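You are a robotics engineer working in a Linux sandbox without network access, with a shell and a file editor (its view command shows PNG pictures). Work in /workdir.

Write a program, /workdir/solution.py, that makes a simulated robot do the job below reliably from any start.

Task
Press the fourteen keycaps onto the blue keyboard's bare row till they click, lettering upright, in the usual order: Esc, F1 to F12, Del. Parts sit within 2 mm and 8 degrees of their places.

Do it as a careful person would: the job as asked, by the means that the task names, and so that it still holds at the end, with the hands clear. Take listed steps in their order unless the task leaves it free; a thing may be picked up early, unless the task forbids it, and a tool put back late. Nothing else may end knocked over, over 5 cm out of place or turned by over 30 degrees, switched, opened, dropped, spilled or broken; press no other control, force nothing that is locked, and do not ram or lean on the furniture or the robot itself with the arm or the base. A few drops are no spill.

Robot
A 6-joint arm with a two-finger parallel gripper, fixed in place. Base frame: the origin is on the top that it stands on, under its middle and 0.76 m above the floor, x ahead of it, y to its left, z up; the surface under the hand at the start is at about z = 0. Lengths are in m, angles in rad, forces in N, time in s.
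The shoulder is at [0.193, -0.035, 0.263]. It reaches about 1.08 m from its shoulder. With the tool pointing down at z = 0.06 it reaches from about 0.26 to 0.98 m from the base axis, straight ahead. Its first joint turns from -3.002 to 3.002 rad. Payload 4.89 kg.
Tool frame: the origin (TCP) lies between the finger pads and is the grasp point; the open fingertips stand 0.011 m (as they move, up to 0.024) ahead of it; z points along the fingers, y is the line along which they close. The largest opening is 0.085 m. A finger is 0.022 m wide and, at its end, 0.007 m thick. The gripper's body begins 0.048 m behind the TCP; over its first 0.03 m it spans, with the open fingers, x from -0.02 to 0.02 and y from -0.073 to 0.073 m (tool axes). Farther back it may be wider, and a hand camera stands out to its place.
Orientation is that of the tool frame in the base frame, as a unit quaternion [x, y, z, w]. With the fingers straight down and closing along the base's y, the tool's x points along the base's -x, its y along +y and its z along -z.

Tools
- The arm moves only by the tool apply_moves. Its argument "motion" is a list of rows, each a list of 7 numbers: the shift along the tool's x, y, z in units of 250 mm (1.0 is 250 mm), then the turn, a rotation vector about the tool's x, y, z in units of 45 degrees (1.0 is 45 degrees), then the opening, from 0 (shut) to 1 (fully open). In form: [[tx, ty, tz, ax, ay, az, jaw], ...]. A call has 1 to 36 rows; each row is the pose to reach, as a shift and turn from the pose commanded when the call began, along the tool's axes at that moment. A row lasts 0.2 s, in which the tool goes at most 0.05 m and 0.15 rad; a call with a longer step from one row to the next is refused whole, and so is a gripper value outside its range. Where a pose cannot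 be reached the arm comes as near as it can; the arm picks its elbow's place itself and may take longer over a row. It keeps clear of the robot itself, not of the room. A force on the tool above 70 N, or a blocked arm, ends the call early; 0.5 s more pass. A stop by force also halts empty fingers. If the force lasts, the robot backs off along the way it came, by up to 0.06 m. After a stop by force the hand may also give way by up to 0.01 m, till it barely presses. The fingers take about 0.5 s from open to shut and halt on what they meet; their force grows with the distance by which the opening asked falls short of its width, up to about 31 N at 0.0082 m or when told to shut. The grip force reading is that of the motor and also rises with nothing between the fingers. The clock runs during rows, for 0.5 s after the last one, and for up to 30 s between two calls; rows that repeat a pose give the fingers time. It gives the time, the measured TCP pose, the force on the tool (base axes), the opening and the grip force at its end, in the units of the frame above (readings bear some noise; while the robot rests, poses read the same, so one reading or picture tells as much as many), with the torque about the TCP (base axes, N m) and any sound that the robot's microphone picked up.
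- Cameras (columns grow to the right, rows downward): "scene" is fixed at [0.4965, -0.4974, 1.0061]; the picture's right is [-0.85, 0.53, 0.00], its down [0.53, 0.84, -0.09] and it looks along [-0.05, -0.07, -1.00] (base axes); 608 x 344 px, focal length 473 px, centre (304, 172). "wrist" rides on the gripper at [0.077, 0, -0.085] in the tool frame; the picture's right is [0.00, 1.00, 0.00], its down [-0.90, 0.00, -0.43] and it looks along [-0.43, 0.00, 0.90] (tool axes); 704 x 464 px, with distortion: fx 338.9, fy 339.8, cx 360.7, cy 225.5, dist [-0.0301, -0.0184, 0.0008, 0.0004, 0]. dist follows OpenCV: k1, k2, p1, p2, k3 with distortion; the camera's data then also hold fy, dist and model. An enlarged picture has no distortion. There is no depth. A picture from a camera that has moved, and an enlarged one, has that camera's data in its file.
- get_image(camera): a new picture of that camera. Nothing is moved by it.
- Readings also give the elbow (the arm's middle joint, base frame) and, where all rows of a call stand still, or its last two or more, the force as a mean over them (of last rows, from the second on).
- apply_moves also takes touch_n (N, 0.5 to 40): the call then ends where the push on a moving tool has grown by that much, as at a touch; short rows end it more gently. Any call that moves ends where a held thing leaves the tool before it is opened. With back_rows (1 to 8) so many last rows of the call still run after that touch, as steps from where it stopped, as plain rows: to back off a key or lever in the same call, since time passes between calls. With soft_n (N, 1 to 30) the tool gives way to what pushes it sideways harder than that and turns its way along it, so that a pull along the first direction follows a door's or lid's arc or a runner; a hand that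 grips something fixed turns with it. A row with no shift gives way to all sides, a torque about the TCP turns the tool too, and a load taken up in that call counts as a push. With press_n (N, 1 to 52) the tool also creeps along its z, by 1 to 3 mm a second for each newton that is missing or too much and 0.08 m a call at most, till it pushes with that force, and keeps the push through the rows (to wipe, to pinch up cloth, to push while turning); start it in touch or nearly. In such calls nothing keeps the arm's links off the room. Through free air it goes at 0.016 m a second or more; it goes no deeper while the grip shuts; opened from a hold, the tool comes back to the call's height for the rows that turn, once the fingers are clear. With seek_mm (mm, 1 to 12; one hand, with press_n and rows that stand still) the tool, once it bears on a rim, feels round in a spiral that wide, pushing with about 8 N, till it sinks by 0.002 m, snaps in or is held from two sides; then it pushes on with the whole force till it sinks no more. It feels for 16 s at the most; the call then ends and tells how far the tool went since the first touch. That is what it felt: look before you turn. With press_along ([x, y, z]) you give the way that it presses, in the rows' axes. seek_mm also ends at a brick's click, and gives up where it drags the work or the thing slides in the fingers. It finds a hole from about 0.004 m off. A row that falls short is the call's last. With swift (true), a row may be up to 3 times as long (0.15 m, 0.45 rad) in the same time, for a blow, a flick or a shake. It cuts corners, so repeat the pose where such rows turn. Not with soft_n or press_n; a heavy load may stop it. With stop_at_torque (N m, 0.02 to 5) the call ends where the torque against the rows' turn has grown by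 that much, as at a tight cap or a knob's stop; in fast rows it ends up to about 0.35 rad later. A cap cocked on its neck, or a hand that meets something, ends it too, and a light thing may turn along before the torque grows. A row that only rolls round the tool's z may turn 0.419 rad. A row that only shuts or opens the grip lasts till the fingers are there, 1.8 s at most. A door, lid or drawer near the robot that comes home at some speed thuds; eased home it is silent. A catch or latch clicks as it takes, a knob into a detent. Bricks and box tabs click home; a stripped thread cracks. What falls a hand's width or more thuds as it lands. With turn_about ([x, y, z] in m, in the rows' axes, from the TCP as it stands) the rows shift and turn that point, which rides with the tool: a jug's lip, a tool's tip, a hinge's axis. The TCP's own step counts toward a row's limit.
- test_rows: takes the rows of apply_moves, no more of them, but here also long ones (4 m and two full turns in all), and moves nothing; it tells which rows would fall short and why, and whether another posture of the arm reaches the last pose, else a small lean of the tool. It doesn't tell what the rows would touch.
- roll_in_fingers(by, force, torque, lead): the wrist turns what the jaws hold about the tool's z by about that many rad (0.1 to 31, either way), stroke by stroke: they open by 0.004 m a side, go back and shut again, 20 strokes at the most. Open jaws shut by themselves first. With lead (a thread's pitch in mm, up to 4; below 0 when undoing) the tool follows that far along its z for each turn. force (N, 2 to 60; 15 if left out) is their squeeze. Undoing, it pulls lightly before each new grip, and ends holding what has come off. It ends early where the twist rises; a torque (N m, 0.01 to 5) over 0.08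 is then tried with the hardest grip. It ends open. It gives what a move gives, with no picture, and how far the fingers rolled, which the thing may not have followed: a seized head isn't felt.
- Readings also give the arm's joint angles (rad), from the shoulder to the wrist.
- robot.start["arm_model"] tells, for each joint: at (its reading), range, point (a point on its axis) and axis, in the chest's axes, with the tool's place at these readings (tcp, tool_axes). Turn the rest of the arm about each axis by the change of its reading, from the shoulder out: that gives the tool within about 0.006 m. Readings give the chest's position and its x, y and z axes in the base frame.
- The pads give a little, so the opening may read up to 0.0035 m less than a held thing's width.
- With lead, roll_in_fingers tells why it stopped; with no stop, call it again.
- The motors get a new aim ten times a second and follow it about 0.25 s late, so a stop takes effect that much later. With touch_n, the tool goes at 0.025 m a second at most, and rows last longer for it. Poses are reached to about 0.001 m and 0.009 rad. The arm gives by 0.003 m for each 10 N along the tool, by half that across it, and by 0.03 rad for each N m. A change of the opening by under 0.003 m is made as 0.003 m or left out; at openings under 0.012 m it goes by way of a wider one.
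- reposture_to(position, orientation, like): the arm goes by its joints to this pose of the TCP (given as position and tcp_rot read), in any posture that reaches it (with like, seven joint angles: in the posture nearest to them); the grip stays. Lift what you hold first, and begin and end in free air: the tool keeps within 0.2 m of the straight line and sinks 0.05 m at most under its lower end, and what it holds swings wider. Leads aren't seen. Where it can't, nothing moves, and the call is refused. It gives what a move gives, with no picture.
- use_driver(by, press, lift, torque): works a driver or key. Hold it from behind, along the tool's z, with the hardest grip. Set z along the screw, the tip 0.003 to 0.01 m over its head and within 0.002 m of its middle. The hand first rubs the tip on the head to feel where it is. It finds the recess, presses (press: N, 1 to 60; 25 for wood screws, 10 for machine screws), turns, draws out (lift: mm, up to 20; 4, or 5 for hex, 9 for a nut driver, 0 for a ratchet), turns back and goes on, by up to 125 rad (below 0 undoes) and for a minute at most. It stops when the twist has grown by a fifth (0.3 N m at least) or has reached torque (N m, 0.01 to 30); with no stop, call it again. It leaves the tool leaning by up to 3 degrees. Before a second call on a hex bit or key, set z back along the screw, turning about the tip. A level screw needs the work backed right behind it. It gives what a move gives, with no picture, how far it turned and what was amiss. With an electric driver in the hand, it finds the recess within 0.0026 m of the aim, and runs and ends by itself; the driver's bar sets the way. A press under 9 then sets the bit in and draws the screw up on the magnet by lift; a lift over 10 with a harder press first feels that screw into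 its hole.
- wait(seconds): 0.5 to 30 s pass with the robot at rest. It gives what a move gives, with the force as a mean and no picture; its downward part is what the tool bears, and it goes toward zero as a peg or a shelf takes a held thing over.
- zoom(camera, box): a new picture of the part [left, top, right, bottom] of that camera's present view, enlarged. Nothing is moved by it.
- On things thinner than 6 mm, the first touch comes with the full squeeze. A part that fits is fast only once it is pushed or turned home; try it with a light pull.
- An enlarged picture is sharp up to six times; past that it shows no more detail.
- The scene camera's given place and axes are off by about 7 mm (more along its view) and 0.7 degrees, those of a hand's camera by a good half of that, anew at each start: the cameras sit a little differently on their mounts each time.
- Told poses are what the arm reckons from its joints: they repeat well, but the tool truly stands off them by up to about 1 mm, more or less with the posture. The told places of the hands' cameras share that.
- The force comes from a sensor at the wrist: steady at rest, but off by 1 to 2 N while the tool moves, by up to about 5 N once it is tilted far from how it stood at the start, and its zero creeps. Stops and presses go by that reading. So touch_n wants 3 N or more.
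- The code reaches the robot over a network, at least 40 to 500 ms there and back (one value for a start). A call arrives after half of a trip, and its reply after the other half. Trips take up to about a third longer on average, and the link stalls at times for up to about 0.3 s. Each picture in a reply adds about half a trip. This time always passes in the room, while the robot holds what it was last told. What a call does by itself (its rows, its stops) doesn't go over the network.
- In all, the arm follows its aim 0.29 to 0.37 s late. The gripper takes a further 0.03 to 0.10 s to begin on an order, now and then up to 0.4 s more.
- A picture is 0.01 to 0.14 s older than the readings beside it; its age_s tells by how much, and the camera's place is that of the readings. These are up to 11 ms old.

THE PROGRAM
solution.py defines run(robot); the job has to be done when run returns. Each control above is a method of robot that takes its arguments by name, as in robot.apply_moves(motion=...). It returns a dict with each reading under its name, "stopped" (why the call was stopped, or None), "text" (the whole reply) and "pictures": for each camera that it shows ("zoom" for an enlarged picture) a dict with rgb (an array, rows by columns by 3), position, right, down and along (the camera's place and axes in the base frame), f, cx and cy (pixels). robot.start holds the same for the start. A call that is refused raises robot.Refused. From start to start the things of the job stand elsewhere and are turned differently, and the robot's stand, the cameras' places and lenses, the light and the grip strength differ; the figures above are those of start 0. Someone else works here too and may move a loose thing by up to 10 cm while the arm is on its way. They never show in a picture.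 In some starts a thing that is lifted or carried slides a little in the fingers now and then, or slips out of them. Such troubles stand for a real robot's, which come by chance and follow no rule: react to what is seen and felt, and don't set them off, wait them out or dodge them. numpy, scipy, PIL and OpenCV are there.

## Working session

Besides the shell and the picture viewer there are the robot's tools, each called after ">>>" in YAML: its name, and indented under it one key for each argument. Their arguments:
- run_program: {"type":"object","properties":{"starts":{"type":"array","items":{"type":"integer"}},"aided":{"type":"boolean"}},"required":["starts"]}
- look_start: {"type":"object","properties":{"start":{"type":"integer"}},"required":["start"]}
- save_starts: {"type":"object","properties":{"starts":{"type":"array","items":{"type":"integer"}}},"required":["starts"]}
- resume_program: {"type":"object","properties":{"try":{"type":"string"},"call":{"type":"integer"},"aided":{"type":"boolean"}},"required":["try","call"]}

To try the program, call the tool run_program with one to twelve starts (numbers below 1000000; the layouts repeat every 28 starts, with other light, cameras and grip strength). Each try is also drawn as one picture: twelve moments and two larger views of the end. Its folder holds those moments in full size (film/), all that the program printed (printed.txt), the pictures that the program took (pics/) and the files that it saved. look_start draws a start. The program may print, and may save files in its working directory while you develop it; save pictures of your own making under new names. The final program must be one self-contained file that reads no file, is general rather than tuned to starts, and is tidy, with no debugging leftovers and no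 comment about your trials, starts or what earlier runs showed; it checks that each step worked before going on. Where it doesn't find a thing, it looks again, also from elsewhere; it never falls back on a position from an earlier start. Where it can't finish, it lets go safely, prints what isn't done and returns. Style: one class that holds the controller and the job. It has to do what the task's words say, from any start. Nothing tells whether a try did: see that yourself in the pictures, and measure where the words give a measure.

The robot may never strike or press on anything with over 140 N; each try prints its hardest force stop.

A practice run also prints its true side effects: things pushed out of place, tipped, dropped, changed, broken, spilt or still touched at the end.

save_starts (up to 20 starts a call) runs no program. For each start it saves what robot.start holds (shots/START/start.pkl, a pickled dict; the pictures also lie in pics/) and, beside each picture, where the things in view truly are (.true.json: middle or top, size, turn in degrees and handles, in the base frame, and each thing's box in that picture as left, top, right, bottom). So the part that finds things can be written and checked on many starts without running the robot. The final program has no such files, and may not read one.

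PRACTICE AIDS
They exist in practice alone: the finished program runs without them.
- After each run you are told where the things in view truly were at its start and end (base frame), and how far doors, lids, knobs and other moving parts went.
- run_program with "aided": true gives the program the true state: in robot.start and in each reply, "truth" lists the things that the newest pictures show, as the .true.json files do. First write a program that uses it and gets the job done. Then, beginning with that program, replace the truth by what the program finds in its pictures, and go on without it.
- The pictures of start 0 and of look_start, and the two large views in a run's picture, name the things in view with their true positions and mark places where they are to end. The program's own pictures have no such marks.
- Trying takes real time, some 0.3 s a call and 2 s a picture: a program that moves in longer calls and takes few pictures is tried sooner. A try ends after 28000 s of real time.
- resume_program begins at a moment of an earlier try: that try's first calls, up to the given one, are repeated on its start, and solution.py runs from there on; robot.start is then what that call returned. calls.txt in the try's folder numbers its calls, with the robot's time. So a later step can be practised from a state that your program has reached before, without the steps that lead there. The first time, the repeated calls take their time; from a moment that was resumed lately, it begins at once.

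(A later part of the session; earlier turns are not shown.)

>>> run_program:
  starts: [17,18,56,57,61,62,64,65,66,70]
  aided: true

```text
start 17: the program ran to its end; ended at 835 s after 493 calls; force stops 0; side effects: none; picture: runs/027_start17/film.png
truly, at the start (base frame, m): blue keyboard middle [0.479, -0.76, -0.003], turned -56.0 degrees; keycap middle [0.556, -0.37, -0.014], turned -2.0 degrees; keycap middle [0.651, -0.532, -0.014], turned -120.0 degrees; keycap middle [0.512, -0.354, -0.014], turned -71.0 degrees; keycap middle [0.476, -0.497, -0.01], turned 94.0 degrees; keycap middle [0.506, -0.532, -0.01], turned -178.0 degrees; keycap middle [0.58, -0.424, -0.014], turned 125.0 degrees; keycap middle [0.632, -0.475, -0.014], turned 99.0 degrees; keycap middle [0.816, -0.661, -0.014], turned -105.0 degrees; keycap middle [0.385, -0.448, -0.014], turned 50.0 degrees; keycap middle [0.659, -0.604, -0.01], turned -101.0 degrees; keycap middle [0.703, -0.547, -0.014], turned 79.0 degrees; keycap middle [0.681, -0.498, -0.014], turned -67.0 degrees; keycap middle [0.795, -0.628, -0.014], turned 138.0 degrees; keycap middle [0.576, -0.502, -0.01], turned -122.0 degrees; drying tray middle [0.506, -0.495, -0.016], turned 135.0 degrees
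truly, at the end (base frame, m): blue keyboard middle [0.479, -0.761, -0.003], turned -56.0 degrees; keycap middle [0.443, -0.612, 0.01], turned -55.0 degrees; keycap middle [0.459, -0.636, 0.01], turned -56.0 degrees; keycap middle [0.47, -0.651, 0.01], turned -55.0 degrees; keycap middle [0.481, -0.667, 0.01], turned -56.0 degrees; keycap middle [0.492, -0.683, 0.01], turned -57.0 degrees; keycap middle [0.508, -0.706, 0.01], turned -56.0 degrees; keycap middle [0.518, -0.722, 0.01], turned -56.0 degrees; keycap middle [0.529, -0.738, 0.01], turned -57.0 degrees; keycap middle [0.54, -0.753, 0.01], turned -56.0 degrees; keycap middle [0.556, -0.777, 0.01], turned -56.0 degrees; keycap middle [0.567, -0.793, 0.01], turned -56.0 degrees; keycap middle [0.578, -0.809, 0.01], turned -56.0 degrees; keycap middle [0.588, -0.824, 0.01], turned -56.0 degrees; keycap middle [0.604, -0.848, 0.01], turned -56.0 degrees; drying tray middle [0.682, -0.681, -0.016], turned 132.0 degrees
F8: it slipped out of the fingers
All fourteen caps clicked into place.
calls 493 time 835.1 cpu 20

start 18: the program ran to its end; ended at 795 s after 491 calls; force stops 0; side effects: none; picture: runs/027_start18/film.png
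truly, at the start (base frame, m): blue keyboard middle [0.335, -0.021, 0.017], turned 93.0 degrees; keycap middle [0.385, 0.19, 0.006], turned 115.0 degrees; keycap middle [0.524, -0.101, 0.01], turned 162.0 degrees; keycap middle [0.615, -0.248, 0.006], turned 43.0 degrees; keycap middle [0.576, -0.028, 0.006], turned 175.0 degrees; keycap middle [0.611, -0.063, 0.006], turned 53.0 degrees; keycap middle [0.554, 0.024, 0.01], turned 131.0 degrees; keycap middle [0.516, 0.022, 0.01], turned 85.0 degrees; keycap middle [0.525, 0.096, 0.01], turned -132.0 degrees; keycap middle [0.607, 0.182, 0.006], turned 178.0 degrees; keycap middle [0.316, -0.247, 0.006], turned 94.0 degrees; keycap middle [0.501, -0.314, 0.006], turned 167.0 degrees; keycap middle [0.603, 0.061, 0.006], turned 3.0 degrees; keycap middle [0.612, 0.125, 0.006], turned 30.0 degrees; keycap middle [0.606, -0.14, 0.006], turned -63.0 degrees; drying tray middle [0.508, -0.152, 0.004], turned 90.0 degrees
truly, at the end (base frame, m): blue keyboard middle [0.334, -0.02, 0.017], turned 93.0 degrees; keycap middle [0.289, -0.166, 0.03], turned 94.0 degrees; keycap middle [0.287, -0.138, 0.03], turned 93.0 degrees; keycap middle [0.286, -0.119, 0.03], turned 93.0 degrees; keycap middle [0.285, -0.1, 0.03], turned 93.0 degrees; keycap middle [0.284, -0.081, 0.03], turned 93.0 degrees; keycap middle [0.282, -0.052, 0.03], turned 93.0 degrees; keycap middle [0.281, -0.033, 0.03], turned 93.0 degrees; keycap middle [0.28, -0.014, 0.03], turned 93.0 degrees; keycap middle [0.279, 0.005, 0.03], turned 93.0 degrees; keycap middle [0.277, 0.033, 0.03], turned 93.0 degrees; keycap middle [0.276, 0.052, 0.03], turned 93.0 degrees; keycap middle [0.275, 0.071, 0.03], turned 93.0 degrees; keycap middle [0.273, 0.09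, 0.03], turned 94.0 degrees; keycap middle [0.272, 0.119, 0.03], turned 93.0 degrees; drying tray middle [0.508, 0.092, 0.004], turned 90.0 degrees
All fourteen caps clicked into place.
calls 491 time 794.7 cpu 19

start 56: the program ran to its end; ended at 615 s after 437 calls; force stops 0; side effects: none; picture: runs/027_start56/film.png
truly, at the start (base frame, m): blue keyboard middle [0.36, -0.698, -0.003], turned 124.0 degrees; keycap middle [0.503, -0.407, -0.014], turned 44.0 degrees; keycap middle [0.715, -0.77, -0.014], turned -113.0 degrees; keycap middle [0.535, -0.434, -0.014], turned 16.0 degrees; keycap middle [0.539, -0.611, -0.01], turned -83.0 degrees; keycap middle [0.623, -0.74, -0.01], turned -17.0 degrees; keycap middle [0.583, -0.462, -0.014], turned 70.0 degrees; keycap middle [0.476, -0.51, -0.01], turned -47.0 degrees; keycap middle [0.663, -0.559, -0.014], turned -40.0 degrees; keycap middle [0.521, -0.5, -0.01], turned 160.0 degrees; keycap middle [0.7, -0.622, -0.014], turned 110.0 degrees; keycap middle [0.609, -0.54, -0.014], turned 106.0 degrees; keycap middle [0.397, -0.497, -0.01], turned 139.0 degrees; keycap middle [0.586, -0.827, -0.014], turned 48.0 degrees; keycap middle [0.459, -0.571, -0.01], turned -145.0 degrees; drying tray middle [0.434, -0.492, -0.016], turned 139.0 degrees
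truly, at the end (base frame, m): blue keyboard middle [0.36, -0.698, -0.003], turned 124.0 degrees; keycap middle [0.394, -0.847, 0.01], turned 123.0 degrees; keycap middle [0.378, -0.824, 0.01], turned 121.0 degrees; keycap middle [0.368, -0.808, 0.01], turned 123.0 degrees; keycap middle [0.357, -0.792, 0.01], turned 124.0 degrees; keycap middle [0.347, -0.776, 0.01], turned 124.0 degrees; keycap middle [0.331, -0.752, 0.01], turned 124.0 degrees; keycap middle [0.32, -0.736, 0.01], turned 123.0 degrees; keycap middle [0.31, -0.721, 0.01], turned 124.0 degrees; keycap middle [0.299, -0.705, 0.01], turned 122.0 degrees; keycap middle [0.283, -0.681, 0.01], turned 123.0 degrees; keycap middle [0.273, -0.665, 0.01], turned 123.0 degrees; keycap middle [0.262, -0.649, 0.01], turned 124.0 degrees; keycap middle [0.252, -0.633, 0.01], turned 124.0 degrees; keycap middle [0.236, -0.61, 0.01], turned 124.0 degrees; drying tray middle [0.434, -0.492, -0.016], turned 139.0 degrees
All fourteen caps clicked into place.
calls 437 time 615.4 cpu 16

start 57: the program ran to its end; ended at 761 s after 499 calls; force stops 0; side effects: none; picture: runs/027_start57/film.png
truly, at the start (base frame, m): blue keyboard middle [0.802, -0.324, -0.003], turned -14.0 degrees; keycap middle [0.893, -0.027, -0.01], turned -101.0 degrees; keycap middle [0.933, -0.124, -0.011], turned -108.0 degrees; keycap middle [0.949, -0.021, -0.01], turned -3.0 degrees; keycap middle [0.99, 0.063, -0.014], turned 91.0 degrees; keycap middle [0.641, -0.029, -0.01], turned -105.0 degrees; keycap middle [0.633, 0.082, -0.014], turned 107.0 degrees; keycap middle [1.026, -0.167, -0.014], turned -108.0 degrees; keycap middle [0.852, -0.063, -0.01], turned 95.0 degrees; keycap middle [0.729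, 0.079, -0.014], turned -154.0 degrees; keycap middle [0.586, 0.071, -0.014], turned 173.0 degrees; keycap middle [0.961, -0.185, -0.014], turned -129.0 degrees; keycap middle [0.619, -0.149, -0.014], turned 59.0 degrees; keycap middle [0.985, -0.003, -0.01], turned -95.0 degrees; keycap middle [0.762, 0.029, -0.01], turned 18.0 degrees; drying tray middle [0.678, -0.023, -0.016], turned -180.0 degrees
truly, at the end (base frame, m): blue keyboard middle [0.802, -0.324, -0.003], turned -14.0 degrees; keycap middle [0.676, -0.238, 0.01], turned -15.0 degrees; keycap middle [0.704, -0.244, 0.01], turned -14.0 degrees; keycap middle [0.722, -0.249, 0.01], turned -14.0 degrees; keycap middle [0.741, -0.253, 0.01], turned -14.0 degrees; keycap middle [0.76, -0.258, 0.01], turned -18.0 degrees; keycap middle [0.787, -0.265, 0.01], turned -13.0 degrees; keycap middle [0.806, -0.269, 0.01], turned -14.0 degrees; keycap middle [0.824, -0.274, 0.01], turned -14.0 degrees; keycap middle [0.843, -0.278, 0.01], turned -14.0 degrees; keycap middle [0.871, -0.285, 0.01], turned -15.0 degrees; keycap middle [0.889, -0.289, 0.01], turned -13.0 degrees; keycap middle [0.908, -0.294, 0.01], turned -13.0 degrees; keycap middle [0.926, -0.299, 0.01], turned -12.0 degrees; keycap middle [0.954, -0.305, 0.01], turned -14.0 degrees; drying tray middle [0.918, -0.048, -0.016], turned 179.0 degrees
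F2: the fingers did not shut on it
F2: it does not lie where it was thought to
All fourteen caps clicked into place.
calls 499 time 760.6 cpu 24

start 61: the program ran to its end; ended at 787 s after 477 calls; force stops 0; side effects: none; picture: runs/027_start61/film.png
truly, at the start (base frame, m): blue keyboard middle [0.347, -0.681, -0.003], turned 133.0 degrees; keycap middle [0.605, -0.52, -0.014], turned -1.0 degrees; keycap middle [0.683, -0.797, -0.014], turned 171.0 degrees; keycap middle [0.683, -0.598, -0.014], turned 0.0 degrees; keycap middle [0.619, -0.791, -0.014], turned -17.0 degrees; keycap middle [0.576, -0.472, -0.014], turned -21.0 degrees; keycap middle [0.468, -0.523, -0.01], turned -74.0 degrees; keycap middle [0.619, -0.856, -0.014], turned -104.0 degrees; keycap middle [0.742, -0.761, -0.014], turned -73.0 degrees; keycap middle [0.464, -0.358, -0.014], turned -8.0 degrees; keycap middle [0.568, -0.606, -0.01], turned 95.0 degrees; keycap middle [0.608, -0.725, -0.01], turned -51.0 degrees; keycap middle [0.506, -0.42, -0.014], turned -76.0 degrees; keycap middle [0.559, -0.508, -0.014], turned -113.0 degrees; keycap middle [0.473, -0.631, -0.014], turned -5.0 degrees; drying tray middle [0.436, -0.495, -0.016], turned 135.0 degrees
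truly, at the end (base frame, m): blue keyboard middle [0.347, -0.681, -0.003], turned 133.0 degrees; keycap middle [0.406, -0.822, 0.01], turned 134.0 degrees; keycap middle [0.386, -0.801, 0.01], turned 133.0 degrees; keycap middle [0.373, -0.787, 0.01], turned 133.0 degrees; keycap middle [0.36, -0.773, 0.01], turned 133.0 degrees; keycap middle [0.347, -0.759, 0.01], turned 133.0 degrees; keycap middle [0.327, -0.739, 0.01], turned 133.0 degrees; keycap middle [0.314, -0.725, 0.01], turned 136.0 degrees; keycap middle [0.301, -0.711, 0.01], turned 133.0 degrees; keycap middle [0.288, -0.697, 0.01], turned 133.0 degrees; keycap middle [0.268, -0.676, 0.01], turned 133.0 degrees; keycap middle [0.255, -0.662, 0.01], turned 133.0 degrees; keycap middle [0.242, -0.649, 0.01], turned 133.0 degrees; keycap middle [0.229, -0.635, 0.01], turned 133.0 degrees; keycap middle [0.21, -0.614, 0.01], turned 134.0 degrees; drying tray middle [0.436, -0.495, -0.016], turned 135.0 degrees
F7: the fingers did not shut on it
F7: it does not lie where it was thought to
All fourteen caps clicked into place.
calls 477 time 786.7 cpu 19

start 62: the program ran to its end; ended at 1109 s after 550 calls; force stops 0; side effects: none; picture: runs/027_start62/film.png
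truly, at the start (base frame, m): blue keyboard middle [0.759, -0.279, -0.003], turned -159.0 degrees; keycap middle [0.633, -0.072, -0.01], turned 0.0 degrees; keycap middle [0.716, 0.042, -0.014], turned 151.0 degrees; keycap middle [0.679, -0.074, -0.01], turned -39.0 degrees; keycap middle [0.905, -0.065, -0.01], turned 128.0 degrees; keycap middle [0.646, -0.032, -0.01], turned 112.0 degrees; keycap middle [0.832, -0.079, -0.01], turned -110.0 degrees; keycap middle [0.966, -0.03, -0.01], turned 164.0 degrees; keycap middle [0.558, 0.055, -0.014], turned -155.0 degrees; keycap middle [0.786, 0.065, -0.014], turned 125.0 degrees; keycap middle [1.048, 0.011, -0.014], turned 84.0 degrees; keycap middle [0.986, -0.189, -0.014], turned 176.0 degrees; keycap middle [0.667, 0.068, -0.014], turned 92.0 degrees; keycap middle [0.842, 0.067, -0.014], turned -108.0 degrees; keycap middle [0.591, -0.07, -0.01], turned -117.0 degrees
truly, at the end (base frame, m): blue keyboard middle [0.759, -0.279, -0.003], turned -159.0 degrees; keycap middle [0.912, -0.28, 0.01], turned -160.0 degrees; keycap middle [0.885, -0.29, 0.01], turned -160.0 degrees; keycap middle [0.867, -0.297, 0.01], turned -160.0 degrees; keycap middle [0.849, -0.303, 0.01], turned -160.0 degrees; keycap middle [0.831, -0.31, 0.01], turned -160.0 degrees; keycap middle [0.805, -0.32, 0.01], turned -159.0 degrees; keycap middle [0.787, -0.327, 0.01], turned -159.0 degrees; keycap middle [0.769, -0.333, 0.01], turned -159.0 degrees; keycap middle [0.751, -0.34, 0.01], turned -159.0 degrees; keycap middle [0.724, -0.35, 0.01], turned -160.0 degrees; keycap middle [0.706, -0.357, 0.01], turned -160.0 degrees; keycap middle [0.689, -0.363, 0.01], turned -154.0 degrees; keycap middle [0.671, -0.37, 0.01], turned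 -160.0 degrees; keycap middle [0.644, -0.38, 0.01], turned -159.0 degrees; drying tray middle [0.67, -0.043, -0.016], turned 179.0 degrees
F8: a move was stopped
F9: the fingers did not shut on it
F9: it does not lie where it was thought to
All fourteen caps clicked into place.
calls 550 time 1108.8 cpu 35

start 64: the program ran to its end; ended at 719 s after 445 calls; force stops 0; side effects: none; picture: runs/027_start64/film.png
truly, at the start (base frame, m): blue keyboard middle [0.702, 0.38, -0.003], turned 40.0 degrees; keycap middle [0.421, 0.576, -0.014], turned -68.0 degrees; keycap middle [0.497, 0.606, -0.014], turned -167.0 degrees; keycap middle [0.488, 0.434, -0.01], turned 46.0 degrees; keycap middle [0.366, 0.508, -0.014], turned -107.0 degrees; keycap middle [0.52, 0.673, -0.014], turned 53.0 degrees; keycap middle [0.521, 0.5, -0.01], turned 67.0 degrees; keycap middle [0.492, 0.526, -0.01], turned -52.0 degrees; keycap middle [0.685, 0.8, -0.014], turned 142.0 degrees; keycap middle [0.326, 0.463, -0.014], turned -134.0 degrees; keycap middle [0.474, 0.642, -0.014], turned -78.0 degrees; keycap middle [0.711, 0.656, -0.01], turned -20.0 degrees; keycap middle [0.397, 0.445, -0.01], turned -20.0 degrees; keycap middle [0.688, 0.533, -0.014], turned 2.0 degrees; keycap middle [0.608, 0.464, -0.014], turned 108.0 degrees; drying tray middle [0.463, 0.459, -0.016], turned -138.0 degrees
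truly, at the end (base frame, m): blue keyboard middle [0.702, 0.38, -0.003], turned 40.0 degrees; keycap middle [0.558, 0.329, 0.01], turned 41.0 degrees; keycap middle [0.579, 0.348, 0.01], turned 40.0 degrees; keycap middle [0.594, 0.36, 0.01], turned 40.0 degrees; keycap middle [0.608, 0.372, 0.01], turned 40.0 degrees; keycap middle [0.623, 0.384, 0.01], turned 40.0 degrees; keycap middle [0.645, 0.403, 0.01], turned 40.0 degrees; keycap middle [0.659, 0.415, 0.01], turned 40.0 degrees; keycap middle [0.674, 0.428, 0.01], turned 40.0 degrees; keycap middle [0.688, 0.44, 0.01], turned 39.0 degrees; keycap middle [0.71, 0.458, 0.01], turned 40.0 degrees; keycap middle [0.725, 0.471, 0.01], turned 40.0 degrees; keycap middle [0.739, 0.483, 0.01], turned 40.0 degrees; keycap middle [0.754, 0.495, 0.01], turned 40.0 degrees; keycap middle [0.776, 0.514, 0.01], turned 44.0 degrees; drying tray middle [0.463, 0.459, -0.016], turned -138.0 degrees
All fourteen caps clicked into place.
calls 445 time 719.4 cpu 18

start 65: the program ran to its end; ended at 806 s after 509 calls; force stops 0; side effects: none; picture: runs/027_start65/film.png
truly, at the start (base frame, m): blue keyboard middle [0.664, 0.409, -0.003], turned -142.0 degrees; keycap middle [0.431, 0.39, -0.01], turned -127.0 degrees; keycap middle [0.454, 0.577, -0.014], turned 163.0 degrees; keycap middle [0.334, 0.504, -0.014], turned 111.0 degrees; keycap middle [0.474, 0.631, -0.014], turned -88.0 degrees; keycap middle [0.488, 0.55, -0.01], turned -148.0 degrees; keycap middle [0.551, 0.728, -0.014], turned -127.0 degrees; keycap middle [0.636, 0.66, -0.01], turned 53.0 degrees; keycap middle [0.612, 0.603, -0.01], turned -49.0 degrees; keycap middle [0.854, 0.595, -0.014], turned 38.0 degrees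; keycap middle [0.6, 0.75, -0.014], turned -160.0 degrees; keycap middle [0.514, 0.59, -0.014], turned -76.0 degrees; keycap middle [0.481, 0.305, -0.014], turned 9.0 degrees; keycap middle [0.407, 0.551, -0.014], turned -28.0 degrees; keycap middle [0.399, 0.362, -0.014], turned -3.0 degrees; bath lid middle [0.422, -0.153, 0.134], turned to -0.0 degrees (shut 0.0, open 105.0)
truly, at the end (base frame, m): blue keyboard middle [0.664, 0.409, -0.003], turned -142.0 degrees; keycap middle [0.81, 0.453, 0.01], turned -146.0 degrees; keycap middle [0.787, 0.436, 0.01], turned -143.0 degrees; keycap middle [0.772, 0.424, 0.01], turned -143.0 degrees; keycap middle [0.757, 0.412, 0.01], turned -142.0 degrees; keycap middle [0.742, 0.401, 0.01], turned -143.0 degrees; keycap middle [0.719, 0.383, 0.01], turned -142.0 degrees; keycap middle [0.704, 0.372, 0.01], turned -142.0 degrees; keycap middle [0.689, 0.36, 0.01], turned -143.0 degrees; keycap middle [0.674, 0.348, 0.01], turned -142.0 degrees; keycap middle [0.651, 0.331, 0.01], turned -142.0 degrees; keycap middle [0.636, 0.319, 0.01], turned -143.0 degrees; keycap middle [0.621, 0.308, 0.01], turned -143.0 degrees; keycap middle [0.606, 0.296, 0.01], turned -143.0 degrees; keycap middle [0.584, 0.279, 0.01], turned -142.0 degrees; drying tray middle [0.465, 0.479, -0.016], turned -134.0 degrees
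truly, parts that move: bath lid turns from 0 (shut) to 105 (open) degrees: -0 at the start, -0 to -0 on the way, -0 at the end
Del: it does not lie where it was thought to
Del: it does not lie where it was thought to
Del: it does not lie where it was thought to
All fourteen caps clicked into place.
calls 509 time 806.0 cpu 26

start 66: the program ran to its end; ended at 653 s after 419 calls; force stops 0; side effects: none; picture: runs/027_start66/film.png
truly, at the start (base frame, m): blue keyboard middle [0.673, 0.288, -0.003], turned 78.0 degrees; keycap middle [0.429, 0.239, -0.014], turned -29.0 degrees; keycap middle [0.55, 0.706, -0.014], turned -102.0 degrees; keycap middle [0.55, 0.497, -0.01], turned 79.0 degrees; keycap middle [0.457, 0.452, -0.01], turned 145.0 degrees; keycap middle [0.444, 0.413, -0.01], turned 92.0 degrees; keycap middle [0.249, 0.373, -0.014], turned 67.0 degrees; keycap middle [0.376, 0.363, -0.01], turned -139.0 degrees; keycap middle [0.413, 0.608, -0.014], turned 67.0 degrees; keycap middle [0.523, 0.627, -0.014], turned 143.0 degrees; keycap middle [0.715, 0.622, -0.014], turned 78.0 degrees; keycap middle [0.647, 0.603, -0.01], turned 169.0 degrees; keycap middle [0.264, 0.426, -0.014], turned 132.0 degrees; keycap middle [0.485, 0.601, -0.014], turned 129.0 degrees; keycap middle [0.445, 0.558, -0.014], turned -3.0 degrees; warming plate middle [0.481, -0.042, 0.025], turned -135.0 degrees
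truly, at the end (base frame, m): blue keyboard middle [0.673, 0.288, -0.003], turned 78.0 degrees; keycap middle [0.591, 0.159, 0.01], turned 78.0 degrees; keycap middle [0.596, 0.187, 0.01], turned 78.0 degrees; keycap middle [0.6, 0.206, 0.01], turned 79.0 degrees; keycap middle [0.604, 0.225, 0.01], turned 78.0 degrees; keycap middle [0.608, 0.243, 0.01], turned 79.0 degrees; keycap middle [0.614, 0.271, 0.01], turned 73.0 degrees; keycap middle [0.618, 0.29, 0.01], turned 78.0 degrees; keycap middle [0.622, 0.308, 0.01], turned 78.0 degrees; keycap middle [0.626, 0.327, 0.01], turned 78.0 degrees; keycap middle [0.632, 0.355, 0.01], turned 78.0 degrees; keycap middle [0.636, 0.374, 0.01], turned 78.0 degrees; keycap middle [0.64, 0.392, 0.01], turned 78.0 degrees; keycap middle [0.643, 0.411, 0.01], turned 78.0 degrees; keycap middle [0.649, 0.439, 0.01], turned 77.0 degrees; drying tray middle [0.58, 0.543, -0.016], turned -136.0 degrees
All fourteen caps clicked into place.
calls 419 time 652.8 cpu 22

start 70: the program ran to its end; ended at 881 s after 515 calls; force stops 0; side effects: none; picture: runs/027_start70/film.png
truly, at the start (base frame, m): blue keyboard middle [0.724, 0.368, -0.003], turned -133.0 degrees; keycap middle [0.472, 0.516, -0.01], turned 123.0 degrees; keycap middle [0.6, 0.413, -0.014], turned -52.0 degrees; keycap middle [0.489, 0.472, -0.01], turned -150.0 degrees; keycap middle [0.679, 0.486, -0.014], turned 110.0 degrees; keycap middle [0.681, 0.611, -0.01], turned 74.0 degrees; keycap middle [0.373, 0.433, -0.01], turned -154.0 degrees; keycap middle [0.498, 0.624, -0.014], turned -160.0 degrees; keycap middle [0.558, 0.69, -0.014], turned -43.0 degrees; keycap middle [0.321, 0.498, -0.014], turned -157.0 degrees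; keycap middle [0.642, 0.792, -0.014], turned -15.0 degrees; keycap middle [0.387, 0.54, -0.014], turned 93.0 degrees; keycap middle [0.641, 0.646, -0.01], turned -177.0 degrees; keycap middle [0.753, 0.715, -0.01], turned 29.0 degrees; keycap middle [0.522, 0.656, -0.014], turned 7.0 degrees; cracked phone middle [0.433, 0.168, 0.004], turned -51.0 degrees
truly, at the end (base frame, m): blue keyboard middle [0.724, 0.368, -0.003], turned -133.0 degrees; keycap middle [0.861, 0.436, 0.01], turned -133.0 degrees; keycap middle [0.842, 0.415, 0.01], turned -133.0 degrees; keycap middle [0.829, 0.401, 0.01], turned -133.0 degrees; keycap middle [0.816, 0.387, 0.01], turned -133.0 degrees; keycap middle [0.803, 0.373, 0.01], turned -133.0 degrees; keycap middle [0.784, 0.352, 0.01], turned -134.0 degrees; keycap middle [0.771, 0.338, 0.01], turned -133.0 degrees; keycap middle [0.758, 0.324, 0.01], turned -133.0 degrees; keycap middle [0.745, 0.31, 0.01], turned -132.0 degrees; keycap middle [0.725, 0.29, 0.01], turned -133.0 degrees; keycap middle [0.712, 0.276, 0.01], turned -133.0 degrees; keycap middle [0.699, 0.262, 0.01], turned -133.0 degrees; keycap middle [0.686, 0.248, 0.01], turned -133.0 degrees; keycap middle [0.667, 0.227, 0.01], turned -133.0 degrees; drying tray middle [0.685, 0.653, -0.016], turned -143.0 degrees
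F7: it slipped out of the fingers
F12: it does not lie where it was thought to
All fourteen caps clicked into place.
calls 515 time 880.6 cpu 28
```

```bash
cd /workdir; python3 dev/rep.py 27 | grep -v "^    survey\|  row \[" | cut -c1-200; cat dev/fin.py; python3 dev/fin.py 27
```

```text
== 027_start17
  #285 t460 fit/pick/feel_down 9 [ 386.7 -447.9   10.7] F [0.0, -0.4, 0.9] w 0.0269 0.0  stopped in row 9: the force on th
  #288   held F8 0.998 vs plan [-0.43  0.6  -3.12] [-0.11 -0.04  0.1 ] tip 7.1 ERR [-0.3  -0.42 -0.12] [-0.   -0.   -0.03] tilt 0 UNFIT
  #290 !! F8: it slipped out of the fingers
  #393   held F11 0.990 vs plan [-0.25  0.33 -0.35] [0.05 0.4  0.87] tip 4.3 ERR [-0.06 -0.1   2.35] [-0.13 -0.08  0.46] tilt 5 UNFIT
  #493 !! All fourteen caps clicked into place.
  #493 !! calls 493 time 835.1 cpu 20
  leans 10 10 10 10 10 10 10 35* 5 0* 0 10 10 15 20 15* 20 25 | push [16, 26, 16, 15, 18, 14, 24, 24, 13, 24, 23, 13, 17, 16] | set z 0.4 2.2 early 0 | top z 0.1 2.0 leans 35
== 027_start18
  #208   held F5 0.994 vs plan [0.51 0.18 0.47] [ 0.  -0.9 -0.4] tip 3.5 ERR [-0.29  0.62  2.84] [-0.12 -0.07 -0.74] tilt 1 UNFIT
  #393   held F11 0.943 vs plan [ 0.05  0.28 -0.85] [-0.05  0.35  0.42] tip 4.8 ERR [ 0.11 -0.28  2.74] [ 0.08 -0.29  1.21] tilt 1 UNFIT
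  #491 !! All fourteen caps clicked into place.
  #491 !! calls 491 time 794.7 cpu 19
  leans 10 15 15* 20 10* 25 25 30 35 35 40 45 5* 40 40* 45 40 35 35 10* 25 | push [24, 35, 18, 14, 21, 20, 18, 14, 19, 14, 15, 25, 32, 35] | set z 0.4 1.4 early 0 | top z 1.5 2.2 leans 25
== 027_start56
  #437 !! All fourteen caps clicked into place.
  #437 !! calls 437 time 615.4 cpu 16
  leans 10 35* 10 5 10 15 10 10 10 10 0 10 10 25* 10 10 | push [16, 19, 14, 20, 24, 16, 16, 15, 20, 26, 16, 21, 21, 14] | set z 0.0 1.3 early 0 | top z 0.8 2.1 leans 15
== 027_start57
  #104   held F1 0.625 vs plan [ 0.11 -0.76 -0.5 ] [-0.33 -0.12  0.04] tip 4.3 ERR [0.1  2.3  3.95] [ 0.13 27.41 -0.64] tilt 28 UNFIT
  #139 !! F2: the fingers did not shut on it
  #144 !! F2: it does not lie where it was thought to
  #499 !! All fourteen caps clicked into place.
  #499 !! calls 499 time 760.6 cpu 24
  leans 10 35 10 10 -10* 10 10 10 25*s 5 10 5 10 5 10 -10* 10 15 | push [17, 26, 16, 20, 26, 15, 21, 16, 14, 10, 25, 18, 16, 16] | set z 0.3 1.9 early 0 | top z 0.6 1.8 leans 15
== 027_start61
  #95   held F1 0.942 vs plan [0.68 0.14 0.84] [ 0.1  -3.28  0.34] tip 3.2 ERR [-0.24  0.42  0.54] [ 0.1  -3.07  1.05] tilt 0 
  #272 !! F7: the fingers did not shut on it
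  #277 !! F7: it does not lie where it was thought to
  #416 t688 fit/pick/feel_down 12 [ 558.5 -508.7   11.6] F [-0.5, 0.6, 1.1] w 0.0269 0.6  stopped in row 11: the force on 
  #419   held F12 0.997 vs plan [-0.37 -0.28 -4.4 ] [0.14 0.1  0.08] tip 8.4 ERR [-0.79  0.03 -1.91] [-0.   -0.   -0.34] tilt 0 UNFIT
  #457   held Del 0.992 vs plan [-0.57 -0.24  0.06] [ 0.1   5.75 -3.36] tip 3.7 ERR [-0.69  1.08 -1.26] [-0.15  5.81 -0.12] tilt 5 
  #461   held Del 0.997 vs plan [-1.44  0.1   0.14] [ 0.05  6.3  -3.15] tip 3.7 ERR [ 0.56  0.2  -1.03] [-0.02  0.4  -0.03] tilt 2 
  #477 !! All fourteen caps clicked into place.
  #477 !! calls 477 time 786.7 cpu 19
  leans 10 40 10 30* 10 15 10 50* 10 30 10 10 10 10 10 5 15s | push [19, 14, 20, 23, 24, 15, 16, 15, 20, 20, 25, 10, 24, 11] | set z -0.1 2.6 early 0 | top z 0.1 0.4 leans 0
== 027_start62
  #304 t624 fit/set_on_switch/travel 14 [ 748.3 -308.7   60.5] F [0.6, 0.3, 0.3] w 0.0 20.2  stopped in row 9: the held thing left the tool; the commanded pose is now the measured one
  #304 !! F8: a move was stopped
  #316   held TUMBLED 0.549 vs plan [-0.11 -0.14  0.8 ] [-0.07 -0.03 -0.16] tip -12.7 ERR [0.17 0.22 7.96] [ -0.22 179.98  -0.11] tilt 180 UNFIT
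  #330   held TUMBLED 0.385 vs plan [-0.28 -0.25 -0.21] [ 0.27 -0.1   0.22] tip -11.5 ERR [-0.37  5.96 10.73] [ 136.93    1.19 -115.83] tilt 98 UNFIT
  #366 !! F9: the fingers did not shut on it
  #371 !! F9: it does not lie where it was thought to
  #399   held F9 0.995 vs plan [-0.02 -0.04  0.19] [ 0.13 -0.11  0.06] tip 3.8 ERR [-0.22 -0.28  2.78] [ 0.16 -0.15 -0.12] tilt 1 UNFIT
  #467   held F11 0.993 vs plan [0.27 0.33 1.49] [ 0.1  -0.5   0.27] tip 2.5 ERR [0.25 0.03 2.87] [ 0.06  0.18 -0.39] tilt 1 UNFIT
  #550 !! All fourteen caps clicked into place.
  #550 !! calls 550 time 1108.8 cpu 35
  leans 10 10* 5 10 10 10 10 0 10 10 55* 30* 5 40*s 10 5 15 10 5 10 10 | push [23, 19, 23, 28, 21, 23, 20, 11, 16, 26, 20, 16, 26, 21] | set z 0.0 2.5 early 0 | top z 0.5 0.8 leans 0
== 027_start64
  #445 !! All fourteen caps clicked into place.
  #445 !! calls 445 time 719.4 cpu 18
  leans 10 10 10 5 10 10 10 30* 10 10 10 20 10 5 0 | push [24, 22, 15, 27, 11, 26, 16, 22, 21, 21, 14, 29, 24, 19] | set z -0.1 2.0 early 0 | top z 0.5 0.9 leans 0
== 027_start65
  #185   held F5 0.992 vs plan [ 0.52 -0.76 -0.84] [ 0.25 -0.11 -0.3 ] tip 4.8 ERR [-1.18  0.03  3.37] [-0.11 -0.11 -0.59] tilt 0 UNFIT
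  #252   held F7 0.993 vs plan [-0.17 -0.47 -1.06] [-0.03  0.53  0.77] tip 5.0 ERR [0.26 1.33 3.65] [ 0.1  -0.03  0.43] tilt 12 UNFIT
  #435 !! Del: it does not lie where it was thought to
  #473 t746 fit/pick/feel_down 10 [401.  373.9  10.6] F [0.0, -0.1, 0.2] w 0.0268 0.1  stopped in row 10: the force on the
  #476   held Del 0.998 vs plan [-0.38 -0.32 -3.25] [-0.02  0.32  0.03] tip 7.3 ERR [-0.83  0.53 -0.75] [-0.01  0.16  0.6 ] tilt 0 UNFIT
  #509 !! All fourteen caps clicked into place.
  #509 !! calls 509 time 806.0 cpu 26
  leans 5 15 10 10 15 0 10 10 10 5 25 10 10 10 10 0* 10 | push [26, 14, 14, 22, 26, 20, 19, 15, 16, 20, 25, 26, 15, 21] | set z 0.2 2.0 early 0 | top z 0.1 0.5 leans 0
== 027_start66
  #419 !! All fourteen caps clicked into place.
  #419 !! calls 419 time 652.8 cpu 22
  leans 10 5 10 10 15 35s 10 10 10 30 10 10 10 10 | push [10, 20, 11, 27, 16, 22, 24, 22, 17, 16, 24, 20, 26, 20] | set z 0.2 1.1 early 0 | top z -0.1 0.4 leans 0
== 027_start70
  #108   held F1 0.997 vs plan [-0.46  0.07 -0.06] [-0.03  1.14  0.16] tip 4.2 ERR [0.71 0.44 2.81] [-0.15 -0.29  0.59] tilt 1 UNFIT
  #281   held F7 0.994 vs plan [ 0.2  -0.18 -0.45] [-0.    0.07 -0.19] tip 4.4 ERR [0.38 0.11 3.25] [-0.07 -0.05 -0.73] tilt 7 UNFIT
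  #291 t486 fit/pick/rise 5 [825.7 276.6  58.4] F [0.1, 0.4, 0.0] w 0.0 17.1  stopped in row 5: the held thing left the tool; the commanded pose is now the measured one
  #292 !! F7: it slipped out of the fingers
  #446 !! F12: it does not lie where it was thought to
  #515 !! All fourteen caps clicked into place.
  #515 !! calls 515 time 880.6 cpu 28
  leans 10 10 5 5 10 10 10 10 10 15 10 25* 10 10 10 10 10 | push [23, 18, 24, 14, 24, 20, 26, 15, 25, 20, 26, 16, 27, 21] | set z 0.3 1.7 early 0 | top z 1.2 2.2 leans 15
from lib import *
for d in sorted(sum([glob.glob(f'/workdir/runs/{int(a):03d}_*') for a in sys.argv[1:]],[])):
    fs=sorted(glob.glob(d+'/v*_get_.pkl'))
    if not fs: continue
    T=pickle.load(open(fs[-1],'rb'))['truth']
    if not T: continue
    kb=[t for t in T if 'keyboard' in t['name']][0]
    row=pose([*kb['centre'][:2],kb['foot_top_z'][0]+ROW_HEIGHT])@spin(np.radians(kb['yaw']))@pose((0,.053,0))
    C=[t for t in T if t['name']=='keycap']; P=apply(inv(row),[t['centre'] for t in C]); o=np.argsort(P[:,0])
    print(d.split('/')[-1],len(C),'yaw',[int((C[i]['yaw']-kb['yaw']+180)%360-180) for i in o],'tilt',max(t['tilt'] for t in C),'dx',np.round([(P[i,0]-SEATS[abs(SEATS-P[i,0]).argmin()])*1e3 for i in o]).astype(int), 'z',np.unique(P[:,2].round(4))*1e3)
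027_start17 14 yaw [1, 0, 1, 0, -1, 0, 0, -1, 0, 0, 0, 0, 0, 0] tilt 0 dx [-1 -1 -1 -1  0 -1 -1 -1 -1 -1  0  0 -1 -1] z [5.7]
027_start18 14 yaw [1, 0, 0, 0, 0, 0, 0, 0, 0, 0, 0, 0, 1, 0] tilt 0 dx [-1 -1 -1 -1 -1 -1 -1 -1 -1 -1 -1 -1 -1 -1] z [5.7]
027_start56 14 yaw [-1, -3, -1, 0, 0, 0, -1, 0, -2, -1, -1, 0, 0, 0] tilt 0 dx [ 0  0  0  0  0  0  0 -1  0  0  0  0  0 -1] z [5.7]
027_start57 14 yaw [-1, 0, 0, 0, -4, 1, 0, 0, 0, -1, 1, 1, 2, 0] tilt 0 dx [ 0  0 -1  0  0  0  0  0  0  0  0  0  0  0] z [5.7]
027_start61 14 yaw [1, 0, 0, 0, 0, 0, 3, 0, 0, 0, 0, 0, 0, 1] tilt 0 dx [0 0 0 0 0 0 0 0 0 0 0 0 0 0] z [5.7]
027_start62 14 yaw [-1, -1, -1, -1, -1, 0, 0, 0, 0, -1, -1, 5, -1, 0] tilt 0 dx [0 1 1 1 1 0 1 0 1 1 1 0 0 1] z [5.7]
027_start64 14 yaw [1, 0, 0, 0, 0, 0, 0, 0, -1, 0, 0, 0, 0, 4] tilt 0 dx [ 0  0  0 -1 -1  0 -1  0 -1 -1  0 -1 -1  0] z [5.7]
027_start65 14 yaw [-4, -1, -1, 0, -1, 0, 0, -1, 0, 0, -1, -1, -1, 0] tilt 0 dx [1 1 1 1 1 1 1 1 1 1 1 1 1 0] z [5.7]
027_start66 14 yaw [0, 0, 1, 0, 1, -5, 0, 0, 0, 0, 0, 0, 0, -1] tilt 0 dx [ 0 -1  0  0  0  0  0 -1  0  0  0  0  0  0] z [5.7]
027_start70 14 yaw [0, 0, 0, 0, 0, -1, 0, 0, 1, 0, 0, 0, 0, 0] tilt 0 dx [ 0 -1  0  0  0 -1 -1 -1  0 -1 -1 -1 -1 -1] z [5.7]
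```

```bash
cd /workdir; cat dev/p.sh; bash dev/p.sh 027_start65 428 478 170; bash dev/p.sh 027_start17 281 296 170
```

```text
#!/bin/bash
# p.sh rundir from to [width]
awk -v a=$2 -v b=$3 '/^#/{n=substr($1,2)+0} n>=a&&n<=b' /workdir/runs/$1/log.txt | sed 's/fit\/insert\///; s/fit\/pick\///; s/_run_code\///' | grep -v 'get_image\|zoom' | cut -c1-${4:-130}; echo
#428 t674 drag_clear/come_over/travel 10 [397.6 362.2  35.5] F [-0.7, 0.4, 0.0] w 0.0268 0.1  
#429 t676 drag_clear/come_over/set_opening 3 [397.7 362.2  35.5] F [-0.33, 0.19, -0.03] w 0.0 25.6  
#430 t678 pick/drag_clear/feel_down 9 [397.7 362.4  15.3] F [0.1, 0.1, 0.1] w 0.0 22.3  stopped in row 9: the force on the tool changed by as much as was asked; the comma
  touch drag_clear True True [-0.1   0.13  2.62] lean 0
#431 t681 drag_clear 9 [404.1 380.9  15. ] F [-1.4, -2.5, 3.6] w 0.0 21.6  
#432 t682 pick/drag_clear/rise 4 [404.7 380.2  45.1] F [-0.1, 0.1, -0.9] w 0.0 26.2  
  grip Del lean 10 open 27 direct [0.] room -3.3 q [0.53 0.61 2.05 2.52 1.47 0.58]
#433 t686 travel 11 [405.3 381.2  58.4] F [-0.1, 0.0, -0.7] w 0.0268 0.0  
  read [403.72 381.37 -14.52] None
!! Del: it does not lie where it was thought to
#436 t689 persist/get_clear/set_opening 3 [405.3 381.2  58.4] F [-0.08, 0.05, -0.69] w 0.0268 0.0  
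#437 t690 persist/get_clear/rise 2 [405.  381.2  62.5] F [-0.1, -0.5, -1.2] w 0.0268 0.1  
  grip TUMBLED lean 55 open 27 direct [inf] room 3.1 q [0.43 1.21 1.08 2.29 0.61 1.57]
#438 t694 find_cap/pick/travel 16 [638.2 633.3  61.4] F [0.1, -4.0, -0.7] w 0.0268 0.1  
  read [632.54 645.86  -7.93] None
!! Del: it does not lie where it was thought to
#441 t698 persist/get_clear/set_opening 3 [638.1 633.4  61.4] F [0.39, -3.85, -0.7] w 0.0268 0.1  
#442 t699 persist/get_clear/rise 2 [638.1 633.4  61.4] F [0.7, -3.8, -0.8] w 0.0268 0.0  
#443 t702 survey/look_at/travel 9 [621.4 572.4 146.9] F [-0.2, -0.1, -0.6] w 0.0268 0.1  
  read [418.89 629.82 -11.94] None
#446 t705 survey/look_at/travel 4 [678.2 515.4 146.5] F [-0.6, -0.6, -0.2] w 0.0268 0.1  
#448 t708 survey/look_at/travel 7 [621.4 685.6 146.2] F [0.3, -1.1, -0.9] w 0.0268 0.1  
#450 t711 survey/look_at/travel 10 [685.4 445.3 146.6] F [0.1, -0.5, -0.7] w 0.0268 0.1  
  read [397.07 369.23 -11.94] Del 0.995 [400.27 369.13 -18.19] [-0.   0.  -5.3] ERR [0.27 1.13 1.81] [-0.   0.  -0.3] tilt 0
  grip Del lean 10 open 27 direct [0.] room -13.4 q [0.51 0.59 2.08 2.53 1.47 0.59]
#453 t715 travel 13 [400.6 369.4  61.9] F [0.2, 0.0, -0.2] w 0.0268 0.0  
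  read [400.27 369.13 -12.39] Del 0.998 [399.94 368.16 -20.45] [ 0.   -0.   -5.32] ERR [-0.06  0.16 -0.45] [ 0.   -0.   -0.32] tilt 0
  grip Del lean 20 open 27 direct [inf] room -14.9 q [ 0.68  0.66  1.95  2.36  1.82 -0.77]
#456 t718 drag_clear/come_over/travel 7 [400.2 368.7  35.8] F [0.3, -0.2, -0.3] w 0.0268 0.2  
#457 t720 drag_clear/come_over/set_opening 3 [400.2 368.7  35.8] F [-0.11, -0.19, -0.32] w 0.0 25.9  
#458 t722 pick/drag_clear/feel_down 9 [400.3 368.1  15.3] F [-0.2, 0.1, 0.5] w 0.0 25.8  stopped in row 8: the force on the tool changed by as much as was asked; the comm
  touch drag_clear True True [ 0.36 -0.06  2.75] lean 0
#459 t725 drag_clear 8 [407.6 386.5  15.4] F [-2.9, -1.8, 4.4] w 0.0 26.1  
#460 t726 pick/drag_clear/rise 4 [407.1 386.3  45.3] F [-0.6, -0.1, -0.8] w 0.0 25.8  
  grip Del lean 10 open 27 direct [0.] room -3.4 q [0.53 0.62 2.03 2.51 1.47 0.61]
#461 t728 travel 7 [408.7 386.2  58.7] F [-0.1, 0.4, -1.0] w 0.0268 0.2  
  read [408.01 386.46 -14.65] None
!! Del: it does not lie where it was thought to
#464 t732 persist/get_clear/set_opening 3 [408.7 386.2  58.6] F [-0.1, 0.13, -0.88] w 0.0268 0.0  
#465 t733 persist/get_clear/rise 2 [408.3 386.1  62.4] F [0.0, -0.2, -1.0] w 0.0268 0.1  
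#466 t735 survey/look_at/travel 5 [430.4 359.7 147. ] F [0.2, -0.4, -0.7] w 0.0268 0.1  
  read [401.14 373.27 -11.94] Del 0.997 [401.53 373.34 -19.17] [-0.    0.   -8.39] ERR [-0.47  0.34  0.83] [-0.    0.   -0.39] tilt 0
  grip Del lean 5 open 27 direct [inf] room -2.2 q [ 0.59  0.6   2.1   2.65  1.64 -0.83]
#469 t741 travel 20 [402.1 373.9  59.5] F [-0.5, 0.0, -0.6] w 0.0268 0.0  
#470 t742 travel 1 [402.1 374.   59.9] F [-0.41, 0.0, -0.44] w 0.0268 0.1  
  read [401.53 373.34 -13.37] Del 0.998 [400.86 373.63 -20.56] [ 0.  -0.  -8.4] ERR [-1.14  0.63 -0.56] [ 0.  -0.  -0.4] tilt 0
  grip Del lean 0 open 27 direct [inf] room -3.6 q [ 0.56  0.6   2.16  2.76  1.57 -0.86]
#473 t746 feel_down 10 [401.  373.9  10.6] F [0.0, -0.1, 0.2] w 0.0268 0.1  stopped in row 10: the force on the tool changed by as much as was asked; the commanded pose n
  touch pick True True [0.14 0.27 2.76] lean 0
#474 t748 set_opening 3 [401.1 373.9  11.1] F [0.61, -0.01, 1.15] w 0.0156 32.2  
#475 t750 rise 5 [400.5 373.8  60.9] F [-0.3, 0.1, -0.8] w 0.0156 31.5  
  held Del 0.998 vs plan [-0.38 -0.32 -3.25] [-0.02  0.32  0.03] tip 7.3 ERR [-0.83  0.53 -0.75] [-0.01  0.16  0.6 ] tilt 0 UNFIT
#477 t752 fit/set_down/travel 8 [426.1 425.5  65.9] F [-0.2, 0.1, -0.5] w 0.0156 31.5  
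#478 t757 fit/set_down/feel_down 14 [425.5 424.6  15.2] F [-0.8, 0.4, 0.1] w 0.0156 31.9  stopped in row 14: the force on the tool changed by as much as was asked; the co
  touch set_down True True [ 0.14 -0.48  3.49] lean 0

#281 t452 fit/press/rise 4 [ 529.2 -738.    63.7] F [-0.2, -0.1, -0.3] w 0.0 21.5  
  grip F8 lean 0 open 27 direct [inf] room -2.2 q [-1.19  0.66  2.01  2.67  1.57 -0.49]
#282 t456 travel 13 [ 386.4 -447.6   58.8] F [0.3, -0.5, 0.2] w 0.0269 0.0  
  read [ 385.48 -448.01  -14.52] F8 0.998 [ 385.9  -447.92  -20.42] [-0.   -0.   49.97] ERR [ 0.9   0.08 -0.42] [-0.   -0.   -0.03] tilt 0
  grip F8 lean 0 open 27 direct [inf] room -2.3 q [-1.19  0.66  2.01  2.67  1.57 -0.49]
#285 t460 feel_down 9 [ 386.7 -447.9   10.7] F [0.0, -0.4, 0.9] w 0.0269 0.0  stopped in row 9: the force on the tool changed by as much as was asked; the commanded pose 
  touch pick True True [0.8  0.02 2.72] lean 0
#286 t462 set_opening 3 [ 386.7 -448.    11.1] F [-0.32, -0.85, 1.91] w 0.0156 28.3  
#287 t464 rise 5 [ 386.5 -447.5   61.4] F [0.0, -0.2, 0.3] w 0.0156 28.9  
  held F8 0.998 vs plan [-0.43  0.6  -3.12] [-0.11 -0.04  0.1 ] tip 7.1 ERR [-0.3  -0.42 -0.12] [-0.   -0.   -0.03] tilt 0 UNFIT
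#289 t467 fit/set_down/travel 11 [ 399.7 -550.7   61.8] F [0.0, 0.1, 0.1] w 0.0156 28.6  
#290 t470 fit/set_down/feel_down 14 [ 400.4 -550.9   16.3] F [0.2, -0.6, 0.6] w 0.0 23.8  stopped in row 7: the held thing left the tool; the commanded pose is now the me
  touch set_down True True [-0.05 -0.24  8.68] lean 0
!! F8: it slipped out of the fingers
#291 t472 persist/get_clear/set_opening 3 [ 400.5 -550.9   16.2] F [0.0, -0.57, 0.62] w 0.024 0.0  
#292 t474 persist/get_clear/rise 4 [ 400.3 -550.6   54.5] F [-0.1, -0.7, -0.2] w 0.024 0.1  
#293 t475 survey/look_at/travel 5 [ 396.2 -563.5  154.5] F [0.1, -0.5, -0.1] w 0.024 0.1  
  read [ 397.86 -548.14  -11.9 ] F8 0.997 [ 398.17 -549.48  -20.29] [-0.   -0.   -1.77] ERR [ 1.17 -0.48 -0.29] [-0.   -0.    0.23] tilt 0
  grip F8 lean 0 open 27 direct [0.] room 3.6 q [-1.23  0.78  1.73  2.51  1.57 -1.2 ]
#296 t481 travel 18 [ 398.3 -549.4   58. ] F [-0.2, -0.4, 0.2] w 0.0269 0.0  
```

```bash
cd /workdir; bash dev/p.sh 027_start65 420 428 170; grep -n TUMBLED runs/027_*/log.txt | grep read | cut -c1-200; cat dev/show.py; cd dev; python3 show.py 027_start65 451 454 434 471 | tail -1
```

```text
#420 t657 fit/press/push 2 [606.9 296.1  40.1] F [-1.4, -1.7, 11.9] w 0.0 22.0  
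#421 t658 fit/press/push 2 [607.  295.6  39.2] F [-3.2, 0.2, 14.8] w 0.0 21.7 snap 
#422 t659 fit/press/rise 4 [606.3 295.8  63.8] F [-0.5, 0.0, -0.4] w 0.0 23.9  
  grip Del lean 20 open 27 direct [inf] room -15.7 q [ 0.68  0.65  1.97  2.38  1.83 -0.8 ]
#423 t664 travel 20 [510.  327.8  62.1] F [0.0, 0.4, -0.8] w 0.0268 0.0  
#424 t669 travel 20 [413.2 360.1  60.3] F [-0.5, 0.1, -0.6] w 0.0268 0.1  
#425 t670 travel 4 [398.4 364.2  60. ] F [-0.1, 0.6, -0.6] w 0.0268 0.0  
  read [398.81 363.1  -13.11] Del 0.998 [397.8  362.27 -20.32] [-0.   -0.   -3.41] ERR [-1.2   0.27 -0.32] [-0.   -0.   -0.41] tilt 0
  grip Del lean 20 open 27 direct [inf] room -17.1 q [ 0.68  0.65  1.98  2.39  1.83 -0.8 ]
#428 t674 drag_clear/come_over/travel 10 [397.6 362.2  35.5] F [-0.7, 0.4, 0.0] w 0.0268 0.1  

runs/027_start62/log.txt:434:  read [ 738.14 -301.08   19.95] TUMBLED 0.908 [ 738.62 -301.35   21.55] [-96.71 151.81   0.  ] ERR [-0.38 -0.35  8.55] [ -0. 180.   0.] tilt 180
runs/027_start62/log.txt:439:  read [ 738.62 -301.35   15.75] TUMBLED 0.931 [ 739.18 -300.69   21.55] [-96.71 151.81   0.  ] ERR [0.18 0.31 8.55] [ -0. 180.   0.] tilt 180
runs/027_start62/log.txt:455:  read [ 775.65 -394.73  -12.05] TUMBLED 0.936 [ 774.78 -387.32  -11.07] [ 76.25  76.25 -64.5 ] ERR [-0.22  5.68 10.93] [ 137.42    0.   -116.25] tilt 98
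runs/027_start62/log.txt:460:  read [ 774.78 -393.04  -12.03] TUMBLED 0.930 [ 774.53 -387.04  -11.07] [ 76.25  76.25 -64.5 ] ERR [-0.47  5.96 10.93] [ 137.42    0.   -116.25] tilt 98
runs/027_start65/log.txt:28:  read [637.12 652.32 -11.94] TUMBLED 0.779 [630.12 651.04  -6.97] [ 55.76  87.52 -47.17] ERR [-5.88 -8.96  9.03] [ 97.94  58.85 -82.85] tilt 0
from lib import *
d=sys.argv[1]; ims=[]
for c in sys.argv[2:]:
    v=ld(glob.glob(f'/workdir/runs/{d}/v{int(c):04d}_*')[0]); im=cv2.resize(bgr(v),(528,int(528*v.image.shape[0]/v.image.shape[1]))); 
    im=cv2.copyMakeBorder(im,0,max(0,412-im.shape[0]),0,0,0)[:412]; ims.append(label(im,c))
while len(ims)%3: ims.append(ims[0]*0)
cv2.imwrite('/workdir/dev/o.png',np.vstack([np.hstack(ims[i:i+3]) for i in range(0,len(ims),3)]))
```

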